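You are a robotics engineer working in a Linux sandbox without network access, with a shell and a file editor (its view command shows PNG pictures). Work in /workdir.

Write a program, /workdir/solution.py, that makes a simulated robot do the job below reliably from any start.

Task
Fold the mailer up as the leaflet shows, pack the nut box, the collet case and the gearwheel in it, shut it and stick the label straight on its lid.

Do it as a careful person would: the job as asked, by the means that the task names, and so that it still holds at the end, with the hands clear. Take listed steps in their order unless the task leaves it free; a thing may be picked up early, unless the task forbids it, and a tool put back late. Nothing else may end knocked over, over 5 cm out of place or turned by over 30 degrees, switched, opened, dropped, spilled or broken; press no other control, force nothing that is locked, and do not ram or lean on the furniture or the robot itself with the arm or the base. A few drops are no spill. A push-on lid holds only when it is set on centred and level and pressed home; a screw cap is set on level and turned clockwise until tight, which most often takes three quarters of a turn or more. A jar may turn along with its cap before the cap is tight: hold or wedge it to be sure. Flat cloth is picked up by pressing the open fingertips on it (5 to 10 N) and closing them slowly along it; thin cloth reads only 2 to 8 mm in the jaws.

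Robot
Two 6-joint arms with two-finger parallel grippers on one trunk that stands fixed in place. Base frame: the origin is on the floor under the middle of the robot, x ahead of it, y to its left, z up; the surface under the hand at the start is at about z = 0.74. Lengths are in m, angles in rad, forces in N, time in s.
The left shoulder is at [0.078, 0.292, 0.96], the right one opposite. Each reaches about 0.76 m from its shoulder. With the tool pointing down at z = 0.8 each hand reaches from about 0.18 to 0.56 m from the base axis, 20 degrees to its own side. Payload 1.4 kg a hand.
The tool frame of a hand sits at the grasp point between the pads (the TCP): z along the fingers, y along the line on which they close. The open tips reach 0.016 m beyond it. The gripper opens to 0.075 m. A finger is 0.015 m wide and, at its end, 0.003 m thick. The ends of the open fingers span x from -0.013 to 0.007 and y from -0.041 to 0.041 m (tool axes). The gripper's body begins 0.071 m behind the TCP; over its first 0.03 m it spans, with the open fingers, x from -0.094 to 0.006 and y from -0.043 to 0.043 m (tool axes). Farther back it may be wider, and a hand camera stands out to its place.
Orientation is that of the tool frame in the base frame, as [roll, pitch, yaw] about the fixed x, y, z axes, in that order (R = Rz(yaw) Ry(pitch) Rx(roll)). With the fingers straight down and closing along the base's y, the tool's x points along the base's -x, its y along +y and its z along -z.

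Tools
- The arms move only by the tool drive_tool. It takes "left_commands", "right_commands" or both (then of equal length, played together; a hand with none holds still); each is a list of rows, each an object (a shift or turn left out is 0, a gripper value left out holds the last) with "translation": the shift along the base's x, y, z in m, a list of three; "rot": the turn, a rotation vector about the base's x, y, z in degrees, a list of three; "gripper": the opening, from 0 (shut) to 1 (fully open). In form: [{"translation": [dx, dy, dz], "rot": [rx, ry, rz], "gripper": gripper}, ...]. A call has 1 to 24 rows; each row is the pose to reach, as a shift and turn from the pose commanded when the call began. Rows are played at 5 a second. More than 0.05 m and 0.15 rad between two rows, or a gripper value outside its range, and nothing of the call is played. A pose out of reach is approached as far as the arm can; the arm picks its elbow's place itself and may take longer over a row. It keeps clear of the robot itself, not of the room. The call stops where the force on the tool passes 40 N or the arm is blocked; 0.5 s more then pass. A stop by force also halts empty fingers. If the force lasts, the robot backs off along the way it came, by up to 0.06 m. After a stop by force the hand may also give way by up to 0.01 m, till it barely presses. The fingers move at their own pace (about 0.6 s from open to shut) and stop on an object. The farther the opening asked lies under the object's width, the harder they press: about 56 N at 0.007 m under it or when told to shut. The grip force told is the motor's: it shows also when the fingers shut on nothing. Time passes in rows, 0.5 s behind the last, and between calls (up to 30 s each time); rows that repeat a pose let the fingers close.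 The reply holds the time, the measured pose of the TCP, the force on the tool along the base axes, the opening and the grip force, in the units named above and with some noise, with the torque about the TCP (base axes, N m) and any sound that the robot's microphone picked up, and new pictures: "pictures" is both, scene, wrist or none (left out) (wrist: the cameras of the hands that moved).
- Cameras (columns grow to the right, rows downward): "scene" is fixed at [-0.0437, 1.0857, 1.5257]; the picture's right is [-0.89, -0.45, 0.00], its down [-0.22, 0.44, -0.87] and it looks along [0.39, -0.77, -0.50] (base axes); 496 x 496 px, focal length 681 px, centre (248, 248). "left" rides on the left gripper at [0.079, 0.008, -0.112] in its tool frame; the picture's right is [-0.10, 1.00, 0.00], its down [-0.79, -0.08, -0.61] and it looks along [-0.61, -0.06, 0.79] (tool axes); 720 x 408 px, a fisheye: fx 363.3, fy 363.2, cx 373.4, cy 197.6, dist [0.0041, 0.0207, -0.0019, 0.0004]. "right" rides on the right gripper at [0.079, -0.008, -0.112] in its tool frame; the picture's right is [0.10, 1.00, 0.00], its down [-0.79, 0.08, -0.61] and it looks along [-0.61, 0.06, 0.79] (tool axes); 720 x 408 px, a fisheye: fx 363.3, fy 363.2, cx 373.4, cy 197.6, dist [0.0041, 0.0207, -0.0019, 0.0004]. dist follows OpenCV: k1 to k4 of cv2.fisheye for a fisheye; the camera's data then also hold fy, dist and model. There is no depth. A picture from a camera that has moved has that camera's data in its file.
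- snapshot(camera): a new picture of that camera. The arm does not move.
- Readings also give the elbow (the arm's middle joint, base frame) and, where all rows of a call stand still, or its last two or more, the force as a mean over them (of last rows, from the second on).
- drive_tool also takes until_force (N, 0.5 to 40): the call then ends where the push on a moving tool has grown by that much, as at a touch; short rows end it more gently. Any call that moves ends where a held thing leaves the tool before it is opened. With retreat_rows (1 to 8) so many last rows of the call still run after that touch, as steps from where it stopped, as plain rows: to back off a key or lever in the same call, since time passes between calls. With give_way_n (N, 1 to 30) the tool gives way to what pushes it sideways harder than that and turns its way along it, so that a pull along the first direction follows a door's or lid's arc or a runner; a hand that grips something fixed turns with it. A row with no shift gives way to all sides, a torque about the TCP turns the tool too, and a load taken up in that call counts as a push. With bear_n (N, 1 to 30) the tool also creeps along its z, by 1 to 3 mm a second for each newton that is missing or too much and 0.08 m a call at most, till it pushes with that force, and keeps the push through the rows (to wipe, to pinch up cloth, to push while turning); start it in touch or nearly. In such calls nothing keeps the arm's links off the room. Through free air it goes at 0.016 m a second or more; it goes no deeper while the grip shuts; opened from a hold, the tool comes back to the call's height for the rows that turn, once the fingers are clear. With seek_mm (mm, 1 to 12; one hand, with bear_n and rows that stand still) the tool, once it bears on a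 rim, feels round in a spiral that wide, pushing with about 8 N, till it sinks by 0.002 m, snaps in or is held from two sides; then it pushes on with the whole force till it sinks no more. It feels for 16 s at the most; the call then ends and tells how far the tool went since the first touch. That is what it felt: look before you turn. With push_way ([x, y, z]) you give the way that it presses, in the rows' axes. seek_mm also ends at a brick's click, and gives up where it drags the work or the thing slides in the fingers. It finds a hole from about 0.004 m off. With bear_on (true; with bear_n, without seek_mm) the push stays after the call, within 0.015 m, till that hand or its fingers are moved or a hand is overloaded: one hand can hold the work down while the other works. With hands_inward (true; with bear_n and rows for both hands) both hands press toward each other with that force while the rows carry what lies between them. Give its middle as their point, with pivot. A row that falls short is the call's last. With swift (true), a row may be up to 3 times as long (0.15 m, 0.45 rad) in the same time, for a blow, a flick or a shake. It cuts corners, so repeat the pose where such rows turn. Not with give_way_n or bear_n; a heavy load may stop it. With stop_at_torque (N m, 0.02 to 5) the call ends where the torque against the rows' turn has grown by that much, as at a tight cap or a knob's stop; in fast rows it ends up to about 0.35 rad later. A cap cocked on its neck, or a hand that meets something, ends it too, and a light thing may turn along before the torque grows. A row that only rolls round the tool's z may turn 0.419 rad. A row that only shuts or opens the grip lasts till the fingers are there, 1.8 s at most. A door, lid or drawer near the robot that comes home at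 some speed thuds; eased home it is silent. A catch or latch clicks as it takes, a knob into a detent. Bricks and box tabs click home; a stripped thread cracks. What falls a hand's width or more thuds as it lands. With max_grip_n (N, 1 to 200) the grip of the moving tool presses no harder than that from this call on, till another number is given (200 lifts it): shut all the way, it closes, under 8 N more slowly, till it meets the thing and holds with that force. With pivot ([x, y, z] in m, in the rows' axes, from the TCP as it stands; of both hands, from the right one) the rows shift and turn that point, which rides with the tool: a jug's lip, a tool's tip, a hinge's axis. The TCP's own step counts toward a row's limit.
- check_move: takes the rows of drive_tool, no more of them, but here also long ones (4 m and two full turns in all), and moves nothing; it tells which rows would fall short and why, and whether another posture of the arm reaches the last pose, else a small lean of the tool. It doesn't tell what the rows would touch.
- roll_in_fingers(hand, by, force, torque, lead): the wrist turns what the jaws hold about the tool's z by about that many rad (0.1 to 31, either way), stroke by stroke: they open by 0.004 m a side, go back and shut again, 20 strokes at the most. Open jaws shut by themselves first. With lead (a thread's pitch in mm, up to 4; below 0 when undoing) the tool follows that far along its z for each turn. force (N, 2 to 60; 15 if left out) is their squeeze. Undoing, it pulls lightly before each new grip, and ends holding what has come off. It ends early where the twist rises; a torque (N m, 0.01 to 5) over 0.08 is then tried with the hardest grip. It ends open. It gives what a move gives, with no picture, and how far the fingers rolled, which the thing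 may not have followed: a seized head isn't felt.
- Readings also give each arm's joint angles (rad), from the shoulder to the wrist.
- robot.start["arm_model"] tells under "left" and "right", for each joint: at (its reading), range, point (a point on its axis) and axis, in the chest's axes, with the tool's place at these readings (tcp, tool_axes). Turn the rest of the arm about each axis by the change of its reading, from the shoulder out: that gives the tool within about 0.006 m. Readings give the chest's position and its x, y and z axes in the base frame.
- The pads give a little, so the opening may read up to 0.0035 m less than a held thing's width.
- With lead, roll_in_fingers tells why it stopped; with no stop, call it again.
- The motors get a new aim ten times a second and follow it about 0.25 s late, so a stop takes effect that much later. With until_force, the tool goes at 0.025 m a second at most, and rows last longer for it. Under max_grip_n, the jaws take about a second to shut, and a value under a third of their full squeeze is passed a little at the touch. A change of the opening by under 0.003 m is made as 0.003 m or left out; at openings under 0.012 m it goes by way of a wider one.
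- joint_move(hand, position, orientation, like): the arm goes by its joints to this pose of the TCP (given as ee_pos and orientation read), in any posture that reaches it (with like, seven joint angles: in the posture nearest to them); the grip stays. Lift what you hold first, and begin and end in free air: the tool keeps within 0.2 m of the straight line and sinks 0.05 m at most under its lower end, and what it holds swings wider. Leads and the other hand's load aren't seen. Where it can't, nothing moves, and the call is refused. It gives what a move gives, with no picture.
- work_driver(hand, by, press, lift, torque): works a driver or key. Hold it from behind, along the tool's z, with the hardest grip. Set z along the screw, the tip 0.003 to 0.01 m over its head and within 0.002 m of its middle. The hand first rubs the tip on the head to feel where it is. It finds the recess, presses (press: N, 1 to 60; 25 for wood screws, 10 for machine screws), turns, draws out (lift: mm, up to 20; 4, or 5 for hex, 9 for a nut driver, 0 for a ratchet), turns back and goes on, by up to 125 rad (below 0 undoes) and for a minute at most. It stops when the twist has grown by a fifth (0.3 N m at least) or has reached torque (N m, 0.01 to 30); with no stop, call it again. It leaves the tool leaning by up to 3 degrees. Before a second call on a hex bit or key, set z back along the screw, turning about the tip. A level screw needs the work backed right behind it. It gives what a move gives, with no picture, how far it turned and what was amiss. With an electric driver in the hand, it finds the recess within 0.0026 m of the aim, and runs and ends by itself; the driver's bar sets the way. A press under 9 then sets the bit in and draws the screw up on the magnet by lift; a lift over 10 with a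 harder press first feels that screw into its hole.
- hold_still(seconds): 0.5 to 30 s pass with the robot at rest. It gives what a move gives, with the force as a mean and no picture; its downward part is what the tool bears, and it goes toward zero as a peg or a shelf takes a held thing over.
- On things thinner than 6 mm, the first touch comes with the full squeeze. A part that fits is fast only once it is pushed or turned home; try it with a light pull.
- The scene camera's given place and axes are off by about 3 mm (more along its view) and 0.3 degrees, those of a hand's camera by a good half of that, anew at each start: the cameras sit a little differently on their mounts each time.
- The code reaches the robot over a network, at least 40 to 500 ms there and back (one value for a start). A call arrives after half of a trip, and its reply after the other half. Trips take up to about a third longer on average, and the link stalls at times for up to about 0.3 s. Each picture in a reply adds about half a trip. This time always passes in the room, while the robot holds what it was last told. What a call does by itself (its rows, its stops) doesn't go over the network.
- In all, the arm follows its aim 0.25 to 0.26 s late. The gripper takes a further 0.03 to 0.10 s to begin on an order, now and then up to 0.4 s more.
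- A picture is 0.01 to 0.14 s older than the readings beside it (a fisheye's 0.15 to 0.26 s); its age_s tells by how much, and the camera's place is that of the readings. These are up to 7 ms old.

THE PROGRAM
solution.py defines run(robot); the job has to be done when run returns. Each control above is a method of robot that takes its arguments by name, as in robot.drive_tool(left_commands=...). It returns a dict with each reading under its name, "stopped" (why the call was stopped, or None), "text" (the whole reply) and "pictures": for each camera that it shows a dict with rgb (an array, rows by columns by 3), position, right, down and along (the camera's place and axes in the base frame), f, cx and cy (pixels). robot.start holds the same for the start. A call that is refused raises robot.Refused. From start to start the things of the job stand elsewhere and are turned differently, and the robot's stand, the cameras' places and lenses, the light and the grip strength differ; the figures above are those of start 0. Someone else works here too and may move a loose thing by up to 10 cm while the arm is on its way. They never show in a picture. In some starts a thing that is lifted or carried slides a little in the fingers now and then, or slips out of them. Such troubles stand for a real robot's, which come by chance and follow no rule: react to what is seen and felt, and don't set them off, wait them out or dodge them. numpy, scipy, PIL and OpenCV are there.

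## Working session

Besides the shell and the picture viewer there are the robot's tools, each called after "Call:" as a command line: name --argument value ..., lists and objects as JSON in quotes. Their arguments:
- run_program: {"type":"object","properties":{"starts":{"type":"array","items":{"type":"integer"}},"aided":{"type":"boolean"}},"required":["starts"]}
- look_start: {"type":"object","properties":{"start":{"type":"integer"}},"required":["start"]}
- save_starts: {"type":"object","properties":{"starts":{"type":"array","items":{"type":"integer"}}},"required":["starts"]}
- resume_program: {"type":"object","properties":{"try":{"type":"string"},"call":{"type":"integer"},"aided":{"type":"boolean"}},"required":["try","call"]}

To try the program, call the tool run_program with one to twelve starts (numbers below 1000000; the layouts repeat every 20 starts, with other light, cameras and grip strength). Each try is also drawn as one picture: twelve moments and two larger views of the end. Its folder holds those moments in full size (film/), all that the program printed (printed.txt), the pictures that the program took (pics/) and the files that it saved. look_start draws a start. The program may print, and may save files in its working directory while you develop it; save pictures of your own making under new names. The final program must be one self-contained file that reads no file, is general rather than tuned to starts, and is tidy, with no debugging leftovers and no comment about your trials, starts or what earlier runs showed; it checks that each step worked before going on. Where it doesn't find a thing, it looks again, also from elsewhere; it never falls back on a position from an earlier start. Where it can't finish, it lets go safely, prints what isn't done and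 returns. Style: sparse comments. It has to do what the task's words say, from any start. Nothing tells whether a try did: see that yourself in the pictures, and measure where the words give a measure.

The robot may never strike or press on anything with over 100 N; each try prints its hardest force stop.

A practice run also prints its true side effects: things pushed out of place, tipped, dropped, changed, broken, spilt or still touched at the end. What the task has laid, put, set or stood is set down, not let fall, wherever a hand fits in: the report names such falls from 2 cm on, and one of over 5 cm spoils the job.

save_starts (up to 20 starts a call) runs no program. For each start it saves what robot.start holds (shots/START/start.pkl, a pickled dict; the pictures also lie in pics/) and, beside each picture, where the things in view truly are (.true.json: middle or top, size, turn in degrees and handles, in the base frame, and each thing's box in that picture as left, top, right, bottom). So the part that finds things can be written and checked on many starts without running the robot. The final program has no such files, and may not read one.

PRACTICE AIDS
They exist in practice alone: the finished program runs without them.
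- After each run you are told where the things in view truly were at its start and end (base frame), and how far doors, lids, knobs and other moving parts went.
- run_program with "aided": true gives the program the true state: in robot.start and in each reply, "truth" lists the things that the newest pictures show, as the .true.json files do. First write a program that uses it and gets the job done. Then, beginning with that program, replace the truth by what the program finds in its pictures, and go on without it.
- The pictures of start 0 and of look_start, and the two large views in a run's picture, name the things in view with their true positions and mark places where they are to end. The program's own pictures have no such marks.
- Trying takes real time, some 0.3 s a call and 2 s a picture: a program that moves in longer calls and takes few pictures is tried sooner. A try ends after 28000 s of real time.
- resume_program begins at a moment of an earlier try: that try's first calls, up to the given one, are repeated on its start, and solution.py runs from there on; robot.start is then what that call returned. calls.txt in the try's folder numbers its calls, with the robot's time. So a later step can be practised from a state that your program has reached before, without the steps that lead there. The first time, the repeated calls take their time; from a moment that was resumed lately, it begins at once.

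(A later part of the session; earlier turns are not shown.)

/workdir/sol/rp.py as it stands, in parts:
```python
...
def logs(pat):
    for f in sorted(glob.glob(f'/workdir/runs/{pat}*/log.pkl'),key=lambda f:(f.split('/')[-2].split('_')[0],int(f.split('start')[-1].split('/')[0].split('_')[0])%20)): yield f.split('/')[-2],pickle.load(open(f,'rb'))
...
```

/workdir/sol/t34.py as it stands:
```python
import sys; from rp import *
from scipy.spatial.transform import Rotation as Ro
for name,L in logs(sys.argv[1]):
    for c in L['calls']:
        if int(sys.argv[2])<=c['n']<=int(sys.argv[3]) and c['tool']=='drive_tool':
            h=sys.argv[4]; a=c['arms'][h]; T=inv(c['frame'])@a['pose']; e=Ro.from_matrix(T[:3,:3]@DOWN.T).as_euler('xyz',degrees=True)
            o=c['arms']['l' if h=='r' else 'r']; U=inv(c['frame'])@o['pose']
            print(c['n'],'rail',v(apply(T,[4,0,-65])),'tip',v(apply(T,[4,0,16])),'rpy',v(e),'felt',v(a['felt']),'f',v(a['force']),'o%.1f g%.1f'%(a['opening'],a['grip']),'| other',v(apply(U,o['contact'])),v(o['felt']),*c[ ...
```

```bash
cd /workdir/sol; export OMP_NUM_THREADS=1 OPENBLAS_NUM_THREADS=1; python3 rp.py 109 a | cut -c1-1500
```

```text
== 109_start0 NOT DONE folding the right side t1402
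0@0  | 2@19 front12 | 2@52 front88^146 Rfe-13 Lfe-13 | 3@74 Rw13^32 | 3@112 back39^78 Rw1 | 3@139 back144 Rw15 Lbe-8 | 4@160 back64^84 Rbe123 | 5@193 Rfe80^136 Rbe72 | 6@204 back85 | 6@214 Rt15 Ri32 | 6@231 Rt24 Ri154 back74 | 6@251 Ro52 Rt12 Ri92 | 6@265 Rfe90 Ro90 Rbe90 | 6@279 Rfe80^90 Ro52^90 Rt32^60 Ri83^118 back67 Rbe72^90 !!stopped in row 7 (right ..; the commanded pose is now the me @fold_side:1651.latch:1691 n301 | 6@320 Rfe80^108 Ro53^93 Ri85^94 back73 Rbe101^168 !!the inner wall does not go down @fold_side:1650.roll_over:1675 n344 | 6@357 front87 back85 | 6@388 Rfe85 Ro53^81 Rt14 Ri93^105 Rbe101^160 !!the inner wall does not go down @fold_side:1650.roll_over:1675 n394 | 6@407 Ro53^82 Rt20 Ri93^107 Rbe101^148 !!the inner wall does not go down @fold_side:1650.roll_over:1675 n417 | 6@430 Ro53^82 Ri93^106 Rbe101^152 !!the inner wall does not go down @fold_side:1650.roll_over:1675 n452 | 6@465 Ro53^77 Ri93^106 Rbe101^141 !!the inner wall does not go down @fold_side:1650.roll_over:1675 n475 | 6@488 Ro53^85 Ri93^108 Rbe101^135 !!the inner wall does not go down @fold_side:1650.roll_over:1675 n499 | 6@512 Ro53^82 Ri93^106 Rbe101^148 !!the inner wall does not go down @fold_side:1650.roll_over:1675 n534
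== 109_start1 NOT DONE shutting the lid t2225
0@0  | 1@19  | 1@32  !!the gearwheel is no longer there @park:1380.pick:1348 n36 | 1@46  | 2@61 front9 | 2@96 front87^146 Lfe-13 Rfe-13 | 3@117 Rw12^30 | 3@155 back41^82 Rw0 | 3@182 back142 Rw16 | 4@201 back72 Rbe142 | 5@234 front81 Rfe80^135 Rbe84 | 6@245 back84 | 6@263 Rt15 Ri32 | 6@283 Rt24 Ri154 | 6@302 Ro50 Rt12 Ri93 | 6@316 Rfe89 Ro90 Rbe89 | 6@331 front88 back87 Rw9 | 7@356 Lbe87^146 Rt91 Rw3 | 8@392 Lfe84^142 | 9@405 Lt16 Li30 | 9@424 Lt22 Li154 | 9@445 Lo65 Lt10 Li92 | 9@459 Lo90 | 9@473 Lt90 | 10@496 Rw9 | 11@534  | 12@552  | 13@569 flap35^63 | 13@598 flap93^157 | 14@638 Lw99^168 | 15@664 Rw97^164 | 16@693 lid47^79 !!the lid does not go down @shut_lid:1815.press_lid:1823 n713 | 16@724 lid48^79 flap80 !!the lid does not go down @shut_lid:1815.press_lid:1823 n739 | 16@750 lid36^63 flap98 | 16@772 lid48 flap83 !!the mailer cannot be brought to its place @shut_lid:1783.bring_to:1412 n833
== 109_start2 NOT DONE packing the gearwheel t1950
0@0  | 1@22  | 2@36  | 2@88  | 2@102 front11 | 2@116 front88^146 Rfe-13 Lfe-13 | 3@138 Rw11^29 | 3@174 back41^82 Rw0 | 3@202 back141 Rbe-10 Rw16 | 4@221 back75 Rbe142 | 5@267 Rbe84 front82 Rfe133 | 6@278 back83 Rfe78 | 6@296 Rt14 Ri34 | 6@316 Ri154 | 6@336 Ro50 Rt6 Ri92 | 6@350 Rbe89 Ro89 Rfe89 | 6@364 back87 front88 Rw9 | 7@391 Rt89 Lbe52^112 | 7@426 Lbe88^149 | 8@437 Lfe83^141 | 9@448 Li35 Lt15 | 9@462 Li92^154 Lt24 | 9@484 Lt12 Lo33 | 9@498 Lfe90 Lo90 | 9@514 Li83^119 Lt34^59 Lo51^90 !!stopped in row 5 (left h..anded pose is now the measured one @fold_side:1651.latch:1690 n534 | 9@552 Li96 Lt84 | 10@630 Lo90 !!the gearwheel is no longer there @pack:1720.pick:1348 n656 | 10@665  !!the gearwheel is no longer there @pack:1720.pick:1348 n671 | 10@680  !!the gearwheel is no longer there @pack:1720.pick:1348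 n686 | 10@695  !!the gearwheel is no longer there @pack:1720.pick:1348 n701 | 10@710  !!the gearwheel is no longer there @pack:1720.pick:1348 n716 | 10@725  !!the gearwheel is no longer there @pack:1720.pick:1348 n731
== 109_start5 NOT DONE folding the flap t2062
0@0  | 1@20  | 2@33 front8 | 2@66 front38^70 | 2@80 Lfe-6 Rfe-6 front85^142 | 3@100 Rw14^34 | 3@137 back38^76 Rw3 | 3@164 back143 Rw16 Lbe-7 | 4@186 Rbe127 back63 | 5@220 Rfe81^138 front79 Rbe75 | 6@232 front85 back85 | 6@251 Ri30 Rt15 | 6@267 Ri154 Rbe80 | 6@288 Ri92 Rt6 Ro59 back79 | 6@302 Rfe90 Ro90 Rbe90 | 6@316 front88 back88 Rw10 | 7@351 Rt91 Rw4 Lbe86^145 | 8@387 Lfe85^144 | 9@398 Li32 Lt15 | 9@415 Li59^102 Lt6 | 9@441 Li47 | 9@455  | 9@470  | 9@487 Li92^154 Lt21 | 9@504 Lt10 Lo58 | 9@518 Lo89 | 9@532 Lt90 | 10@555 Rw10 | 11@590  | 12@607  | 12@622  | 13@637 Lw10 flap34^62 | 13@666 Lw13^26 flap35^62 | 13@702 Lw13^26 flap35^62 | 13@738 Lw13^23 flap35^62
== 109_start6 NOT DONE raising the front wall t524
0@0  | 1@20  | 2@33  !!right hand out of reach,..m; short by 0.006 m and 0.017 rad) @pry:1110.travel:975 n41 | 2@56  !!right hand out of reach,..rm; short by 0.01 m and 0.035 rad) @pry:1110.travel:975 n63 | 2@78  !!right hand out of reach,..m; short by 0.005 m and 0.017 rad) @pry:1110.travel:975 n85 | 2@100  !!right hand out of reach,..m; short by 0.011 m and 0.035 rad) @pry:1110.travel:975 n107 | 2@122  !!right hand out of reach,..m; short by 0.007 m and 0.017 rad) @pry:1110.travel:975 n129 | 2@144 front9 | 2@179 front18
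== 109_start7 NOT DONE folding the right side t1518
0@0  | 1@18  | 1@31  !!the gearwheel is no longer there @park:1380.pick:1348 n39 | 1@47  | 2@63 front10 | 2@82  | 2@100 front88^147 Rfe-13 Lfe-13 | 3@116 Rw9^26 | 3@154 back38^77 Rw1 | 3@181 Rbe-8 back141 Rw16 | 4@200 Rbe121 back62 | 5@234 front83 Rfe79^135 Rbe71 | 6@245 back83 | 6@258 Rt14 Ri34 | 6@274 Ri154 Rbe80 | 6@295 Ro55 Rt7 Ri92 back76 | 6@309 Rfe89 Ro88 Rbe89 back71 | 6@323 Rfe79 Ro52 Rt33 Ri82 Rbe71 back65 !!the tab does not click home @fold_side:1651.latch:1705 n361 | 6@376  | 6@392 back82 Rw24 | 6@402 front88 Rfe84 Rbe79 Rw17 !!the tab does not click home @fold_side:1651.latch:1705 n436 | 6@451 Ro52^82 Rt25 Ri92^102 Rbe85^148 Rw24 !!the inner wall does not go down @fold_side:1650.roll_over:1675 n461 | 6@474 Ro52^76 Rbe85^142 !!the inner wall does not go down @fold_side:1650.roll_over:1675 n483 | 6@496  !!the inner wall does not go down @fold_side:1650.roll_over:1675 n516 | 6@529 Ro52^85 Ri93^110 Rbe85^112 Rw38^68 lid-7 !!the inner wall does not go down @fold_side:1650.roll_over:1675 n540 | 6@553 Rfe90 Ro90 Rt58 Ri122 Rbe90 Rw75 lid-15 !!stopped in row 2 (left h.. the commanded pose is now the mea @fold_side:1651.latch:1687 n578
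== 109_start10 NOT DONE folding the flap t2011
0@0  | 1@20  !!the collet case has been moved @park:1380.pick:1351 n24 | 1@34  | 2@49 front20^44 | 2@98 front85^143 Rfe-8 Lfe-8 | 3@120 Rw13^31 | 3@158 back37^76 lid1^10 Rw2 | 3@185 back142 Rw16 | 4@205 back62 Rbe118 | 5@239 front80 Rbe69 Rfe78^133 | 6@250 back84 | 6@263 Rt15 Ri32 | 6@279 Rbe79 Ri155 | 6@300 back75 Ro52 Rt5 Ri92 | 6@314 back70 Ro90 Rbe90 Rfe90 | 6@329 back65 Ro52^73 Rbe69^81 Rfe79 Rt33 Ri82 !!the tab does not click home @fold_side:1651.latch:1705 n366 | 6@381 back82 | 6@398 front86 Ro52^75 Rbe81^144 Rfe85^149 Rt27 Ri90^101 !!the inner wall does not go down @fold_side:1650.roll_over:1675 n403 | 6@416 back88 Rw10 | 7@458 Ro90 Rbe90 Rfe90 Rt92 Lbe83^140 Rw2 | 8@494 Lfe86^145 | 9@506 Li29 Lt16 | 9@523 Li92^154 Lt22 | 9@544 Lo58 Lt10 | 9@558 Lo88 Lbe89 | 9@572 Lt90 | 10@595 Rw10 | 11@632  | 12@650  | 13@668 flap34^63 Lw6 | 13@698 flap36^64 | 13@740 flap36^63 Lw10^19 | 13@780 flap36^63
== 109_start12 time at shutting the lid t2503
0@0  | 1@20  !!the collet case has been moved @park:1380.pick:1351 n24 | 1@34  | 2@51 front10 | 2@99  | 2@117 front87^145 Rfe-13 Lfe-13 | 3@131 Rw13^32 | 3@168 back37^76 Rw-0 lid1^10 | 3@195 back143 Rbe-13 Rw15 Lbe-6 | 4@216 back63 Rbe124 | 5@250 front87^104 Rfe20^38 Ro-8 Rt6 Rbe73 | 5@262 front81 Rfe78^133 Ro0 Rt1 | 6@273 back85 | 6@286 Rt20 Ri40 | 6@302 Rt26 back74 Ri154 | 6@320 Ro51 Ri92 | 6@334 Rfe89 Ro89 Rt12 Rbe89 | 6@348 Rfe79^90 Ro52^90 Rt31^59 back68 Rbe73^90 Ri84^119 !!stopped in row 1 (right ..anded pose is now the measured one @fold_side:1651.latch:1691 n369 | 6@386 front87 | 6@415 Rfe82^105 Ro52^92 back73 Rbe96^159 Ri87^97 !!the inner wall does not go down @fold_side:1650.roll_over:1675 n422 | 6@435 back85 | 6@449 front88 Rw8 | 7@470 Rfe90 Ro90 Rt91 Rbe90 Lbe84^141 | 8@504 Lfe85^143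 | 9@515 Li20^41 Lt19 | 9@532 Li92^154 Lt25 | 9@550 Lo58 Lt12 | 9@564 Lo90 Lbe90 | 9@578 Li82 Lo51^77 Lt36 Lbe85 !!the tab does not click home @fold_side:1651.latch:1705 n614 | 9@631 Li90 Lt89 | 10@658 Lo90 | 11@692  | 12@710  | 13@727 Lw4 flap33^61 | 13@755 flap93^157 | 14@795 Lw99^168 | 15@820 Rw95^162 | 16@849 lid70^92 flap104 | 16@878 lid65^78 | 16@902 lid64^75 | 16@951 lid75
== 109_start13 NOT DONE shutting the lid t2200
0@0  | 2@20 front9 | 2@79 front88^148 Rfe-15 Lfe-15 | 3@100  !!stopped in row 6 (left h..anded pose is now the measured one @raise_back:1504.press:1070 n122 | 3@135  !!stopped in row 6 (left h..anded pose is now the measured one @raise_back:1504.press:1070 n140 | 3@153  !!stopped in row 6 (left h..anded pose is now the measured one @raise_back:1504.press:1070 n158 | 3@171 Rw12^30 | 3@190 back41^82 Rw-1 | 3@218 back142 Rbe-11 Lbe-5 Rw15 | 4@237 back74^82 Rbe141 | 5@271 front82 Rfe135 Rbe83 | 6@282 Rfe80 back84 | 6@300 Rt15 Ri32 | 6@320 Rt22 Ri154 | 6@339 Ro51 Rt11 Ri92 | 6@353 Rfe90 Ro90 Rbe90 | 6@368 front88 back88 Rw8 | 7@393 Rt91 Lbe85^143 Rw2 | 8@429 Lfe82^139 | 9@442 Lt15 Li28 | 9@461 Li155 | 9@482 Lfe86 Lo56 Lt1 Li92 | 9@496 Lo88 Lbe89 | 9@510 Lt90 | 10@532 Rw8 | 11@557  | 12@574  | 13@592 flap35^64 | 13@621 flap88^151 | 14@659 Lw98^166 | 15@687 Rw96^163 | 16@718 lid46^79 flap88^99 !!the lid does not go down @shut_lid:1815.press_lid:1823 n738 | 16@749 lid64^79 flap80 | 16@770 lid38^64 flap93 | 16@793 lid38^64
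== 109_start16 NOT DONE folding the right side t1501
0@0  | 1@19  | 2@32 front10 | 2@65  | 2@83 Rfe-13 front87^146 Lfe-13 | 3@98 Rw16^37 | 3@136 back37^77 Rw-2 lid1^9 | 3@163 back143 Rw13 Lbe-7 | 4@184 Rbe142 back73^84 | 5@217 Rfe81^137 front83 Rbe84 | 6@228 back85 | 6@242 Rt15 Ri34 | 6@258 Rt24 Ri154 | 6@278 Ro52 Rt12 Ri92 | 6@292 Rfe90 Ro90 Rbe90 | 6@307 Rfe81 Ro52 Rt34 Ri82 Rbe84 !!the tab does not click home @fold_side:1651.latch:1705 n341 | 6@356 Rfe90^152 front87 Ro52^79 Rt21 Ri93^104 !!the inner wall does not go down @fold_side:1650.roll_over:1675 n366 | 6@379 Ro52^81 Ri93^104 Rbe86^145 !!the inner wall does not go down @fold_side:1650.roll_over:1675 n389 | 6@402 Rt35 Ri82 Rw8 !!the tab does not click home @fold_side:1651.latch:1705 n451 | 6@464 Ro52^73 Rt20 Ri93^103 Rbe86^142 !!the inner wall does not go down @fold_side:1650.roll_over:1675 n473 | 6@486 Ro52^81 Ri93^104 Rbe90^151 !!the inner wall does not go down @fold_side:1650.roll_over:1675 n496 | 6@509 Ro52^82 Ri93^106 Rbe90^146 !!the inner wall does not go down @fold_side:1650.roll_over:1675 n531 | 6@544 Ro52^81 Ri93^104 Rbe91^151 !!the inner wall does not go down @fold_side:1650.roll_over:1675 n554 | 6@567 Ro52^81 Ri93^105 Rbe91^144 !!the inner wall does not go down @fold_side:1650.roll_over:1675 n589
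== 109_start17 NOT DONE clearing the bench for the blank t314
0@0  | 1@19  !!the gearwheel is no longer there @park:1380.pick:1348 n23 | 1@34  !!the gearwheel is no longer there @park:1380.pick:1348 n38 | 1@49  !!the gearwheel is no longer there @park:1380.pick:1348 n53 | 1@64  !!the gearwheel is no longer there @park:1380.pick:1348 n68 | 1@79  !!the gearwheel is no longer there @park:1380.pick:1348 n83 | 1@94  !!the gearwheel is no longer there @park:1380.pick:1348 n98 | 1@109  !!the gearwheel is no longer there @park:1380.pick:1348 n113
== 109_start18 NOT DONE folding the right side t1688
0@0  | 1@21  | 2@34  | 2@97  | 2@111 front5 | 2@125 front35^65 | 2@139 front66^113 | 2@159 Rfe-12 front87^145 Lfe-12 | 3@174 Rw11^29 | 3@211 back42^82 Rw-0 | 3@238 Rbe-15 back144 Rw15 Lbe-9 | 4@258 Rbe118 back64^76 | 5@291 Rbe69 Rfe81^138 front81 | 6@302 back86 | 6@320 Rt14 Ri35 | 6@340 Rbe78 Ri155 | 6@360 Ro51 back76 Rt5 Ri92 | 6@374 Ro90 Rbe90 back71 Rfe90 | 6@389 Ro52^90 Rbe70^90 Rt32^61 Rfe81^90 Ri82^117 !!stopped in row 1 (right ..; the commanded pose is now the me @fold_side:1651.latch:1691 n414 | 6@431 Ro53^92 Rbe100^167 back74 Rfe82^115 front85 Ri85^95 !!the inner wall does not go down @fold_side:1650.roll_over:1675 n455 | 6@468 back86 | 6@495 Ro53^79 Rt19 Rfe84^140 Ri93^106 !!the inner wall does not go down @fold_side:1650.roll_over:1675 n501 | 6@514 Ro53^81 Rbe100^164 Ri93^106 !!the inner wall does not go down @fold_side:1650.roll_over:1675 n524 | 6@537 Ro53^78 Rbe100^142 Ri93^106 !!the inner wall does not go down @fold_side:1650.roll_over:1675 n559 | 6@572 Ro53^81 Rbe100^137 Ri93^108 !!the inner wall does not go down @fold_side:1650.roll_over:1675 n582 | 6@595 Ro53^82 Rbe100^137 Ri92^106 !!the inner wall does not go down @fold_side:1650.roll_over:1675 n618 | 6@631 Ro42^83 Rbe98^130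 back74 Rt2 Ri99^109 Lfe14 !!the inner wall does not go down @fold_side:1650.roll_over:1675 n642
```

```bash
cd /workdir/sol; export OMP_NUM_THREADS=1 OPENBLAS_NUM_THREADS=1; python3 t34.py 109_start0 290 302 r | cut -c1-130;  python3 t34.py 109_start16 315 341 r| cut -c1-130; python3 t34.py 109_start1 343 354 r| cut -c1-130; python3 - <<'E'
from rp import *
for name,L in logs('109'):
    print(name,[(c['n'],c['where'][-1],c['stopped'][14:60]) for c in L['calls'] if c['stopped'] and 'left the tool' not in c['stopped']])
E
```

```text
290 rail (-27,-78,77) tip (27,-76,17) rpy (1,-42,0) felt (-1,0,1) f (2,0,-13) o18.5 g5.3 | other (-9,56,11) (-1,-0,0)
291 rail (-28,-79,74) tip (26,-78,14) rpy (1,-41,0) felt (-7,1,20) f (2,0,-13) o18.8 g5.8 | other (-12,63,3) (-2,1,23)
292 rail (-28,-81,74) tip (26,-81,13) rpy (0,-41,1) felt (-5,-3,20) f (2,0,-13) o12.2 g16.4 | other (-12,63,3) (-2,0,24)
293 rail (-26,-80,76) tip (28,-79,16) rpy (1,-42,0) felt (-1,-1,1) f (4,0,-22) o14.5 g4.2 | other (-7,55,11) (-0,1,1)
294 rail (-27,-81,73) tip (26,-81,12) rpy (0,-41,0) felt (-7,-1,26) f (4,0,-22) o11.9 g7.3 | other (-11,63,3) (-2,3,26)
295 rail (-27,-81,72) tip (27,-81,12) rpy (-0,-42,1) felt (-8,-3,27) f (4,0,-22) o11.2 g4.2 | other (-11,63,2) (-2,2,25)
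296 rail (-28,-82,69) tip (25,-83,8) rpy (-1,-41,1) felt (-8,-1,29) f (5,0,-26) o11.2 g2.9 | other (-11,63,2) (-2,1,25)
297 rail (-25,-80,76) tip (32,-79,18) rpy (1,-45,-1) felt (-1,-0,0) f (5,0,-26) o10.9 g2.3 | other (-5,55,11) (-1,-0,0)
298 rail (-22,-78,76) tip (35,-77,19) rpy (1,-45,-0) felt (-1,0,1) f (5,0,-26) o10.9 g2.0 | other (-3,54,12) (0,1,-0)
299 rail (-26,-80,69) tip (28,-80,8) rpy (-1,-42,1) felt (-8,-1,31) f (5,0,-26) o10.9 g1.6 | other (-8,63,2) (0,1,23)
300 rail (-26,-80,68) tip (27,-80,7) rpy (-1,-41,1) felt (-11,-1,35) f (6,0,-30) o10.9 g1.2 | other (-8,63,2) (-0,1,22)
301 rail (-22,-78,75) tip (35,-77,18) rpy (0,-44,0) felt (-2,0,2) f (6,0,-30) o10.6 g0.8 | other (-0,54,11) (-0,1,0)
315 rail (-45,-74,102) tip (5,-73,38) rpy (1,-38,-1) felt (-1,1,1) f (0,0,0) o29.4 g0.4 | other (-14,61,5) (-0,1,20)
316 rail (-28,-75,83) tip (26,-73,22) rpy (1,-41,0) felt (-4,0,3) f (0,0,0) o29.7 g1.7 | other (-14,61,5) (-1,-0,20)
317 rail (-27,-78,77) tip (27,-77,17) rpy (1,-42,0) felt (-0,0,-0) f (0,0,-4) o19.9 g2.3 | other (-10,55,12) (-1,1,-0)
318 rail (-26,-79,75) tip (28,-78,15) rpy (1,-42,0) felt (-3,-0,10) f (0,0,-4) o19.9 g1.0 | other (-13,61,3) (-2,0,24)
319 rail (-26,-80,74) tip (28,-80,13) rpy (0,-42,0) felt (-5,1,18) f (2,0,-13) o16.8 g1.1 | other (-14,61,3) (-2,0,24)
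320 rail (-26,-82,73) tip (28,-82,12) rpy (0,-42,0) felt (-5,-0,14) f (2,0,-13) o13.6 g0.1 | other (-14,61,3) (-1,1,26)
321 rail (-26,-83,72) tip (28,-84,11) rpy (-1,-42,0) felt (-7,-2,26) f (4,0,-22) o10.9 g1.3 | other (-14,61,3) (-2,1,24)
322 rail (-26,-83,72) tip (29,-83,12) rpy (-1,-42,1) felt (-7,-2,25) f (4,0,-22) o10.9 g1.2 | other (-14,61,3) (-2,2,23)
323 rail (-26,-83,71) tip (27,-84,10) rpy (-1,-41,1) felt (-8,-1,28) f (5,0,-26) o10.9 g1.3 | other (-14,61,3) (-1,1,24)
324 rail (-26,-83,71) tip (28,-83,11) rpy (-1,-42,1) felt (-8,-1,26) f (5,0,-26) o10.9 g1.1 | other (-14,61,3) (-2,2,24)
325 rail (-27,-84,68) tip (26,-85,6) rpy (-1,-41,1) felt (-6,-0,30) f (6,0,-30) o10.9 g1.0 | other (-14,61,3) (-2,2,24)
326 rail (-27,-84,68) tip (27,-85,7) rpy (-1,-42,1) felt (-8,-1,31) f (6,0,-30) o10.9 g0.8 | other (-14,61,3) (-1,1,24)
327 rail (-28,-84,68) tip (25,-85,6) rpy (-1,-41,1) felt (-8,-0,32) f (7,0,-33) o10.9 g1.0 | other (-14,61,3) (-2,1,24)
328 rail (-28,-84,68) tip (26,-85,7) rpy (-1,-42,1) felt (-6,-1,32) f (7,0,-33) o10.9 g1.6 | other (-14,61,3) (-2,0,24)
329 rail (-25,-80,73) tip (30,-80,13) rpy (0,-42,0) felt (-4,-1,15) f (2,0,-13) o17.8 g0.1 | other (-14,61,3) (-2,1,24)
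330 rail (-25,-83,73) tip (29,-83,12) rpy (-0,-42,1) felt (-5,-2,18) f (2,0,-13) o11.9 g0.8 | other (-14,61,3) (-2,2,25)
331 rail (-26,-83,70) tip (28,-84,9) rpy (-1,-42,1) felt (-6,-1,27) f (5,0,-27) o11.9 g0.6 | other (-14,61,3) (-2,0,23)
332 rail (-26,-84,70) tip (29,-84,10) rpy (-1,-42,1) felt (-7,-0,28) f (5,0,-27) o11.9 g0.9 | other (-14,61,3) (-2,1,24)
333 rail (-27,-84,68) tip (27,-85,7) rpy (-1,-41,1) felt (-7,-1,29) f (6,0,-31) o11.9 g0.6 | other (-14,61,3) (-2,1,24)
334 rail (-26,-84,68) tip (27,-85,7) rpy (-1,-41,1) felt (-6,-1,29) f (6,0,-31) o11.9 g0.4 | other (-14,61,3) (-2,2,24)
335 rail (-27,-85,67) tip (26,-86,6) rpy (-1,-41,1) felt (-7,-1,33) f (7,0,-34) o11.9 g0.4 | other (-14,61,3) (-2,2,24)
336 rail (-27,-84,67) tip (27,-86,6) rpy (-2,-41,1) felt (-8,-1,32) f (7,0,-34) o11.9 g1.6 | other (-14,61,3) (-2,1,24)
337 rail (-27,-84,67) tip (27,-86,6) rpy (-2,-41,1) felt (-8,-1,33) f (7,0,-34) o11.9 g1.1 | other (-14,61,3) (-2,1,24)
338 rail (-27,-85,67) tip (27,-86,7) rpy (-1,-42,1) felt (-8,-0,32) f (7,0,-34) o11.9 g0.1 | other (-14,61,3) (-1,1,24)
339 rail (-23,-82,75) tip (32,-81,15) rpy (0,-42,0) felt (0,1,-1) f (0,0,0) o11.9 g0.3 | other (-14,61,3) (-1,0,24)
340 rail (-23,-81,76) tip (32,-79,16) rpy (1,-43,-0) felt (0,-0,-1) f (0,0,0) o29.7 g0.4 | other (-14,61,3) (-2,2,24)
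341 rail (-49,-84,138) tip (5,-84,78) rpy (-0,-42,0) felt (2,0,-1) f (0,0,0) o29.7 g0.0 | other (-14,61,3) (-1,2,23)
343 rail (-26,-80,73) tip (28,-79,13) rpy (0,-42,0) felt (-8,-1,19) f (2,-0,-13) o16.7 g0.2 | other (-15,62,3) (-1,1,22)
344 rail (-26,-82,73) tip (28,-82,12) rpy (-0,-42,0) felt (-5,-2,17) f (2,-0,-13) o9.9 g1.0 | other (-15,62,3) (-1,2,24)
345 rail (-26,-83,72) tip (28,-83,11) rpy (-1,-41,0) felt (-8,-0,25) f (4,-0,-22) o9.9 g0.6 | other (-14,62,3) (-1,0,23)
346 rail (-26,-82,71) tip (29,-83,12) rpy (-1,-43,0) felt (-6,-0,22) f (4,-0,-22) o9.9 g0.6 | other (-14,62,3) (-1,2,24)
347 rail (-26,-82,70) tip (28,-83,10) rpy (-1,-42,0) felt (-5,-1,26) f (5,-0,-26) o9.9 g0.1 | other (-14,62,3) (-1,1,23)
348 rail (-26,-83,69) tip (28,-83,9) rpy (-1,-42,0) felt (-6,1,24) f (5,-0,-26) o9.8 g0.2 | other (-14,62,3) (-2,2,24) heard: clic
349 rail (-26,-81,69) tip (29,-81,9) rpy (-0,-42,-0) felt (-6,2,24) f (5,-0,-26) o14.6 g0.1 | other (-14,62,3) (-1,2,23)
350 rail (-24,-81,73) tip (30,-81,13) rpy (0,-42,-0) felt (-1,-1,-1) f (0,0,0) o14.8 g0.0 | other (-15,62,3) (-2,1,23)
351 rail (-24,-80,75) tip (30,-80,15) rpy (0,-42,-0) felt (-0,0,-1) f (0,0,0) o29.8 g0.0 | other (-15,62,3) (-1,2,23)
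352 rail (-52,-82,138) tip (2,-82,77) rpy (-0,-42,0) felt (0,-1,-2) f (0,0,0) o29.8 g0.0 | other (-15,62,3) (-1,2,25)
354 rail (-65,-108,237) tip (-30,-109,164) rpy (-2,-26,2) felt (-0,-1,-0) f (0,0,0) o0.0 g0.0 | other (-15,62,3) (-2,1,24)
343 rail (-28,-82,73) tip (25,-82,12) rpy (-0,-41,0) felt (-4,-0,16) f (2,0,-13) o11.6 g7.9 | other (-11,60,6) (-1,0,23)
344 rail (-29,-82,71) tip (24,-82,10) rpy (-1,-41,1) felt (-7,-3,25) f (4,0,-22) o11.6 g6.4 | other (-11,60,6) (-1,0,23)
345 rail (-28,-83,71) tip (25,-83,11) rpy (-1,-42,1) felt (-7,-2,24) f (4,0,-22) o11.2 g4.9 | other (-11,60,6) (-1,0,23)
346 rail (-29,-83,70) tip (24,-83,9) rpy (-1,-41,1) felt (-8,-0,29) f (5,0,-26) o10.9 g4.0 | other (-11,60,6) (-2,-0,23)
347 rail (-27,-80,76) tip (28,-80,17) rpy (1,-43,-1) felt (1,1,3) f (5,0,-26) o10.9 g3.1 | other (-6,55,11) (0,-0,0)
348 rail (-26,-78,77) tip (30,-77,18) rpy (2,-44,-1) felt (-0,0,1) f (5,0,-26) o10.9 g2.7 | other (-4,56,11) (0,-0,0)
349 rail (-29,-80,68) tip (24,-81,6) rpy (-1,-41,1) felt (-8,-2,28) f (5,0,-26) o10.9 g2.4 | other (-8,62,5) (-2,1,24)
350 rail (-31,-82,65) tip (21,-82,3) rpy (-1,-40,1) felt (-7,-1,31) f (6,0,-30) o10.5 g1.4 | other (-8,62,5) (-1,1,24)
351 rail (-30,-81,65) tip (23,-81,4) rpy (-0,-41,1) felt (-8,-1,30) f (6,0,-30) o10.5 g0.7 | other (-8,62,5) (-1,0,24)
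352 rail (-31,-83,64) tip (20,-83,1) rpy (-1,-40,1) felt (-8,-1,33) f (7,0,-33) o10.5 g1.1 | other (-8,61,5) (-1,0,24)
353 rail (-31,-83,64) tip (21,-83,2) rpy (-1,-40,1) felt (-8,-1,32) f (7,0,-33) o10.5 g1.3 | other (-8,61,5) (-1,0,23)
354 rail (-27,-77,72) tip (27,-75,12) rpy (1,-42,-0) felt (-4,-1,16) f (2,0,-13) o17.3 g0.1 | other (-8,61,6) (-1,1,24)
345 rail (-57,-184,140) tip (-28,-153,71) rpy (26,-19,-9) felt (1,0,-1) f (0,0,0) o0.0 g30.1 | other (-13,60,6) (-2,1,21)
346 rail (-61,-136,225) tip (-45,-129,146) rpy (6,-11,-2) felt (-0,-0,-0) f (0,0,0) o0.0 g30.0 | other (-13,60,6) (-1,1,20)
347 rail (-70,-131,251) tip (-56,-131,171) rpy (0,-10,0) felt (-1,-2,0) f (0,0,0) o0.0 g29.9 | other (-13,60,6) (-1,1,21)
349 rail (-53,-150,179) tip (-20,-122,110) rpy (25,-20,-13) felt (2,2,-0) f (0,0,0) o71.8 g0.1 | other (-13,60,6) (-1,1,20)
350 rail (-66,-181,159) tip (-22,-140,104) rpy (41,-26,-21) felt (0,-0,-0) f (0,0,0) o71.8 g0.1 | other (-13,60,6) (-0,1,20)
351 rail (-49,-164,118) tip (-5,-123,64) rpy (42,-26,-21) felt (-0,-1,0) f (0,0,0) o71.8 g0.0 | other (-13,60,6) (0,1,20)
352 rail (-42,-150,99) tip (2,-97,57) rpy (56,-19,-27) felt (-0,1,2) f (0,0,-0) o44.8 g0.7 | other (-13,60,6) (-1,0,21)
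353 rail (-42,-86,120) tip (1,-64,55) rpy (22,-31,-11) felt (0,-1,-2) f (0,1,-0) o48.3 g0.9 | other (-13,60,6) (-1,1,21)
354 rail (-42,-67,115) tip (3,-66,47) rpy (0,-33,-0) felt (2,0,1) f (0,1,-1) o38.3 g0.6 | other (-13,60,6) (-1,2,20)
343 rail (-57,-188,73) tip (-28,-165,1) rpy (19,-20,-7) felt (-1,-1,9) f (0,0,-3) o0.0 g10.4 | other (-14,65,4) (-1,0,20)
344 rail (-59,-181,73) tip (-31,-156,2) rpy (20,-19,-7) felt (-2,-4,2) f (0,5,-2) o0.0 g11.0 | other (-14,65,4) (-1,1,22)
345 rail (-59,-178,85) tip (-30,-155,13) rpy (19,-19,-7) felt (-2,-6,-1) f (0,5,2) o0.0 g11.4 | other (-14,65,4) (-1,1,21)
346 rail (-59,-170,108) tip (-30,-147,36) rpy (19,-20,-7) felt (-1,-5,1) f (0,4,1) o0.0 g10.5 | other (-14,65,4) (-0,1,22)
347 rail (-58,-151,130) tip (-30,-128,58) rpy (19,-20,-7) felt (0,-3,0) f (0,3,1) o0.0 g11.8 | other (-14,65,4) (-0,2,22)
350 rail (-57,-195,143) tip (-28,-172,71) rpy (19,-19,-7) felt (0,-0,-1) f (0,0,0) o0.0 g11.4 | other (-14,65,4) (-1,2,22)
351 rail (-71,-132,249) tip (-57,-132,169) rpy (0,-10,-0) felt (-3,0,-0) f (0,0,0) o0.0 g10.9 | other (-14,65,4) (-1,1,21)
352 rail (-71,-131,249) tip (-57,-131,169) rpy (0,-10,-0) felt (0,0,1) f (0,0,0) o0.0 g11.2 | other (-14,65,4) (-1,1,22)
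354 rail (-48,-183,129) tip (-24,-157,56) rpy (21,-16,-7) felt (1,0,1) f (0,0,0) o0.0 g11.0 | other (-14,65,4) (0,2,21)
343 rail (-50,-83,138) tip (4,-83,78) rpy (-0,-42,0) felt (1,-0,-1) f (0,0,0) o29.7 g0.0 | other (-10,57,9) (-1,2,6)
344 rail (-50,-83,138) tip (4,-83,78) rpy (-0,-42,0) felt (0,-0,-1) f (0,0,0) o29.7 g0.2 | other (-15,90,64) (0,1,-2)
345 rail (-50,-84,138) tip (4,-84,78) rpy (-0,-42,0) felt (0,1,-0) f (0,0,0) o43.7 g0.0 | other (-15,89,63) (0,-1,-0)
346 rail (-81,-85,201) tip (-27,-85,140) rpy (-1,-42,1) felt (-1,0,-2) f (0,0,0) o43.7 g0.1 | other (-15,89,63) (1,-1,-0)
348 rail (-81,-84,201) tip (-27,-84,140) rpy (-1,-42,1) felt (0,-1,-0) f (0,0,0) o43.7 g0.0 | other (-35,209,170) (-0,0,-1)
349 rail (-81,-84,201) tip (-27,-84,140) rpy (-1,-42,1) felt (1,-0,-0) f (0,0,0) o43.7 g0.1 | other (-76,269,233) (-0,1,1)
351 rail (-52,-166,230) tip (-27,-153,154) rpy (-6,-19,46) felt (-1,0,0) f (0,0,0) o0.0 g44.1 | other (-76,269,233) (-0,-0,-0)
352 rail (-36,-201,246) tip (-24,-176,170) rpy (-0,-20,65) felt (-0,0,-0) f (0,0,0) o0.0 g44.0 | other (-76,269,233) (-1,-0,-0)
354 rail (-87,-269,313) tip (-87,-269,232) rpy (0,0,15) felt (0,1,-0) f (0,0,0) o0.0 g44.0 | other (-76,273,233) (-1,-1,0)
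343 rail (-53,-257,71) tip (-24,-225,3) rpy (27,-19,-9) felt (-1,-0,2) f (0,0,0) o0.0 g11.4 | other (-13,64,5) (-1,2,21)
344 rail (-53,-257,69) tip (-24,-225,1) rpy (27,-19,-10) felt (-0,-2,9) f (0,0,-3) o0.0 g11.6 | other (-13,64,5) (-0,1,20)
345 rail (-57,-246,70) tip (-29,-213,1) rpy (27,-18,-9) felt (-0,-4,2) f (0,3,-2) o0.0 g11.1 | other (-13,64,5) (-2,1,22)
346 rail (-56,-243,78) tip (-28,-211,9) rpy (26,-18,-9) felt (-0,-2,-0) f (0,3,-0) o0.0 g11.3 | other (-13,64,5) (-0,1,23)
347 rail (-56,-232,97) tip (-28,-200,28) rpy (26,-18,-9) felt (-1,-5,1) f (0,2,-0) o0.0 g11.8 | other (-13,64,5) (-2,2,21)
348 rail (-55,-212,111) tip (-26,-179,43) rpy (27,-18,-9) felt (-1,-2,-1) f (0,2,1) o0.0 g11.2 | other (-13,64,5) (-0,1,22)
349 rail (-54,-195,117) tip (-25,-162,49) rpy (27,-19,-9) felt (-1,-3,-1) f (0,2,0) o0.0 g11.8 | other (-13,64,5) (-2,2,22)
350 rail (-54,-174,118) tip (-25,-146,47) rpy (23,-20,-8) felt (-0,-2,-0) f (0,2,-0) o0.0 g11.3 | other (-13,64,5) (-0,2,22)
351 rail (-54,-154,114) tip (-25,-133,41) rpy (17,-20,-6) felt (-0,-1,1) f (0,1,-1) o0.0 g12.4 | other (-13,64,5) (-1,1,22)
352 rail (-55,-138,104) tip (-26,-124,30) rpy (12,-21,-4) felt (0,-2,1) f (0,1,-2) o0.0 g11.2 | other (-13,64,5) (0,2,21)
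353 rail (-55,-131,95) tip (-26,-119,20) rpy (9,-21,-4) felt (-2,-3,6) f (0,1,-2) o0.0 g11.3 | other (-13,64,5) (-1,2,22)
354 rail (-55,-129,90) tip (-26,-118,15) rpy (10,-21,-4) felt (0,-1,4) f (0,1,-3) o0.0 g11.4 | other (-13,64,5) (-2,3,23)
109_start0 [(301, 'latch:1691', ' 7 (right hand): the force on the tool passed ')]
109_start1 []
109_start2 [(534, 'latch:1690', ' 5 (left hand): the arm was blocked; the comma')]
109_start5 []
109_start6 []
109_start7 [(578, 'latch:1687', ' 2 (left hand): the force on the tool passed i')]
109_start10 []
109_start12 [(369, 'latch:1691', ' 1 (right hand): the arm was blocked (hand on ')]
109_start13 [(122, 'press:1070', ' 6 (left hand): the arm was blocked (hand on s'), (140, 'press:1070', ' 6 (left hand): the arm was blocked (hand on s'), (158, 'press:1070', ' 6 (left hand): the arm was blocked (hand on s')]
109_start16 []
109_start17 []
109_start18 [(414, 'latch:1691', ' 1 (right hand): the force on the tool passed ')]
```

```bash
cd /workdir/sol; ls; wc -l p1.py p2.py p3.py p4.py; cat mk
```

```text
cal.pkl
dry.py
dv.py
dv0.py
ed.py
ev.py
fv.py
mk
opt.py
p1.py
p2.py
p3.py
p4.py
rec.py
rp.py
rv.py
s1.py
sc.py
t0.py
t1.py
t10.py
t11.py
t12.py
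t13.py
t14.py
t15.py
t2.py
t20.py
t21.py
t22.py
t23.py
t3.py
t30.py
t31.py
t32.py
t33.py
t34.py
t35.py
t36.py
t4.py
t5.py
t6.py
t7.py
t8.py
t9.py
tv.py
wrap.py
x1.py
x2.py
  427 p1.py
  437 p2.py
  292 p3.py
  737 p4.py
 1893 total
#!/usr/bin/env python3
# mk [final] | mk KEY=VALUE ... [cp=RUN:N]
import sys,pickle,base64,glob,py_compile
src=''.join(open(f'/workdir/sol/p{i}.py').read() for i in(1,2,3,4)); O=dict(TMAX='4000',LAST='99',FIX='12',SCENE='1',FILM='()',CP='None'); extra=''
if sys.argv[1:]!=['final']:
    for a in sys.argv[1:]:
        k,v=a.split('=',1)
        if k=='cp':
            C=[]
            for w in v.split(','):
                r,n=w.split(':'); r=r if 'start' in r else r.replace('_','_start'); L=pickle.load(open(glob.glob(f'/workdir/runs/{r}/log.pkl')[0],'rb')); e=[e for e in L['acts']+([dict(cp=L['last'],n=L['calls'][-1]['n'],t=L['calls'][-1]['t'],step=L['acts'][-1]['step'],what='end')] if 'last' in L else []) if e['n']<=int(n)][-1]
                C.append(dict(start=L['start'],cp=e['cp'],n=e['n'],step=e['step'],t=e['t'],run=r)); print('resume',r,'at call',e['n'],e['what'])
            O['CP']='pickle.loads(__import__("zlib").decompress(__import__("base64").b64decode(%r)))'%base64.b64encode(__import__('zlib').compress(pickle.dumps(C)))
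        elif k=='x': extra=open(v).read()
        else: O[k]=v
    src+=open('/workdir/sol/wrap.py').read()+''.join(f'{k}={v}\n' for k,v in O.items())+extra
open('/workdir/solution.py','w').write(src); py_compile.compile('/workdir/solution.py',doraise=True)
```

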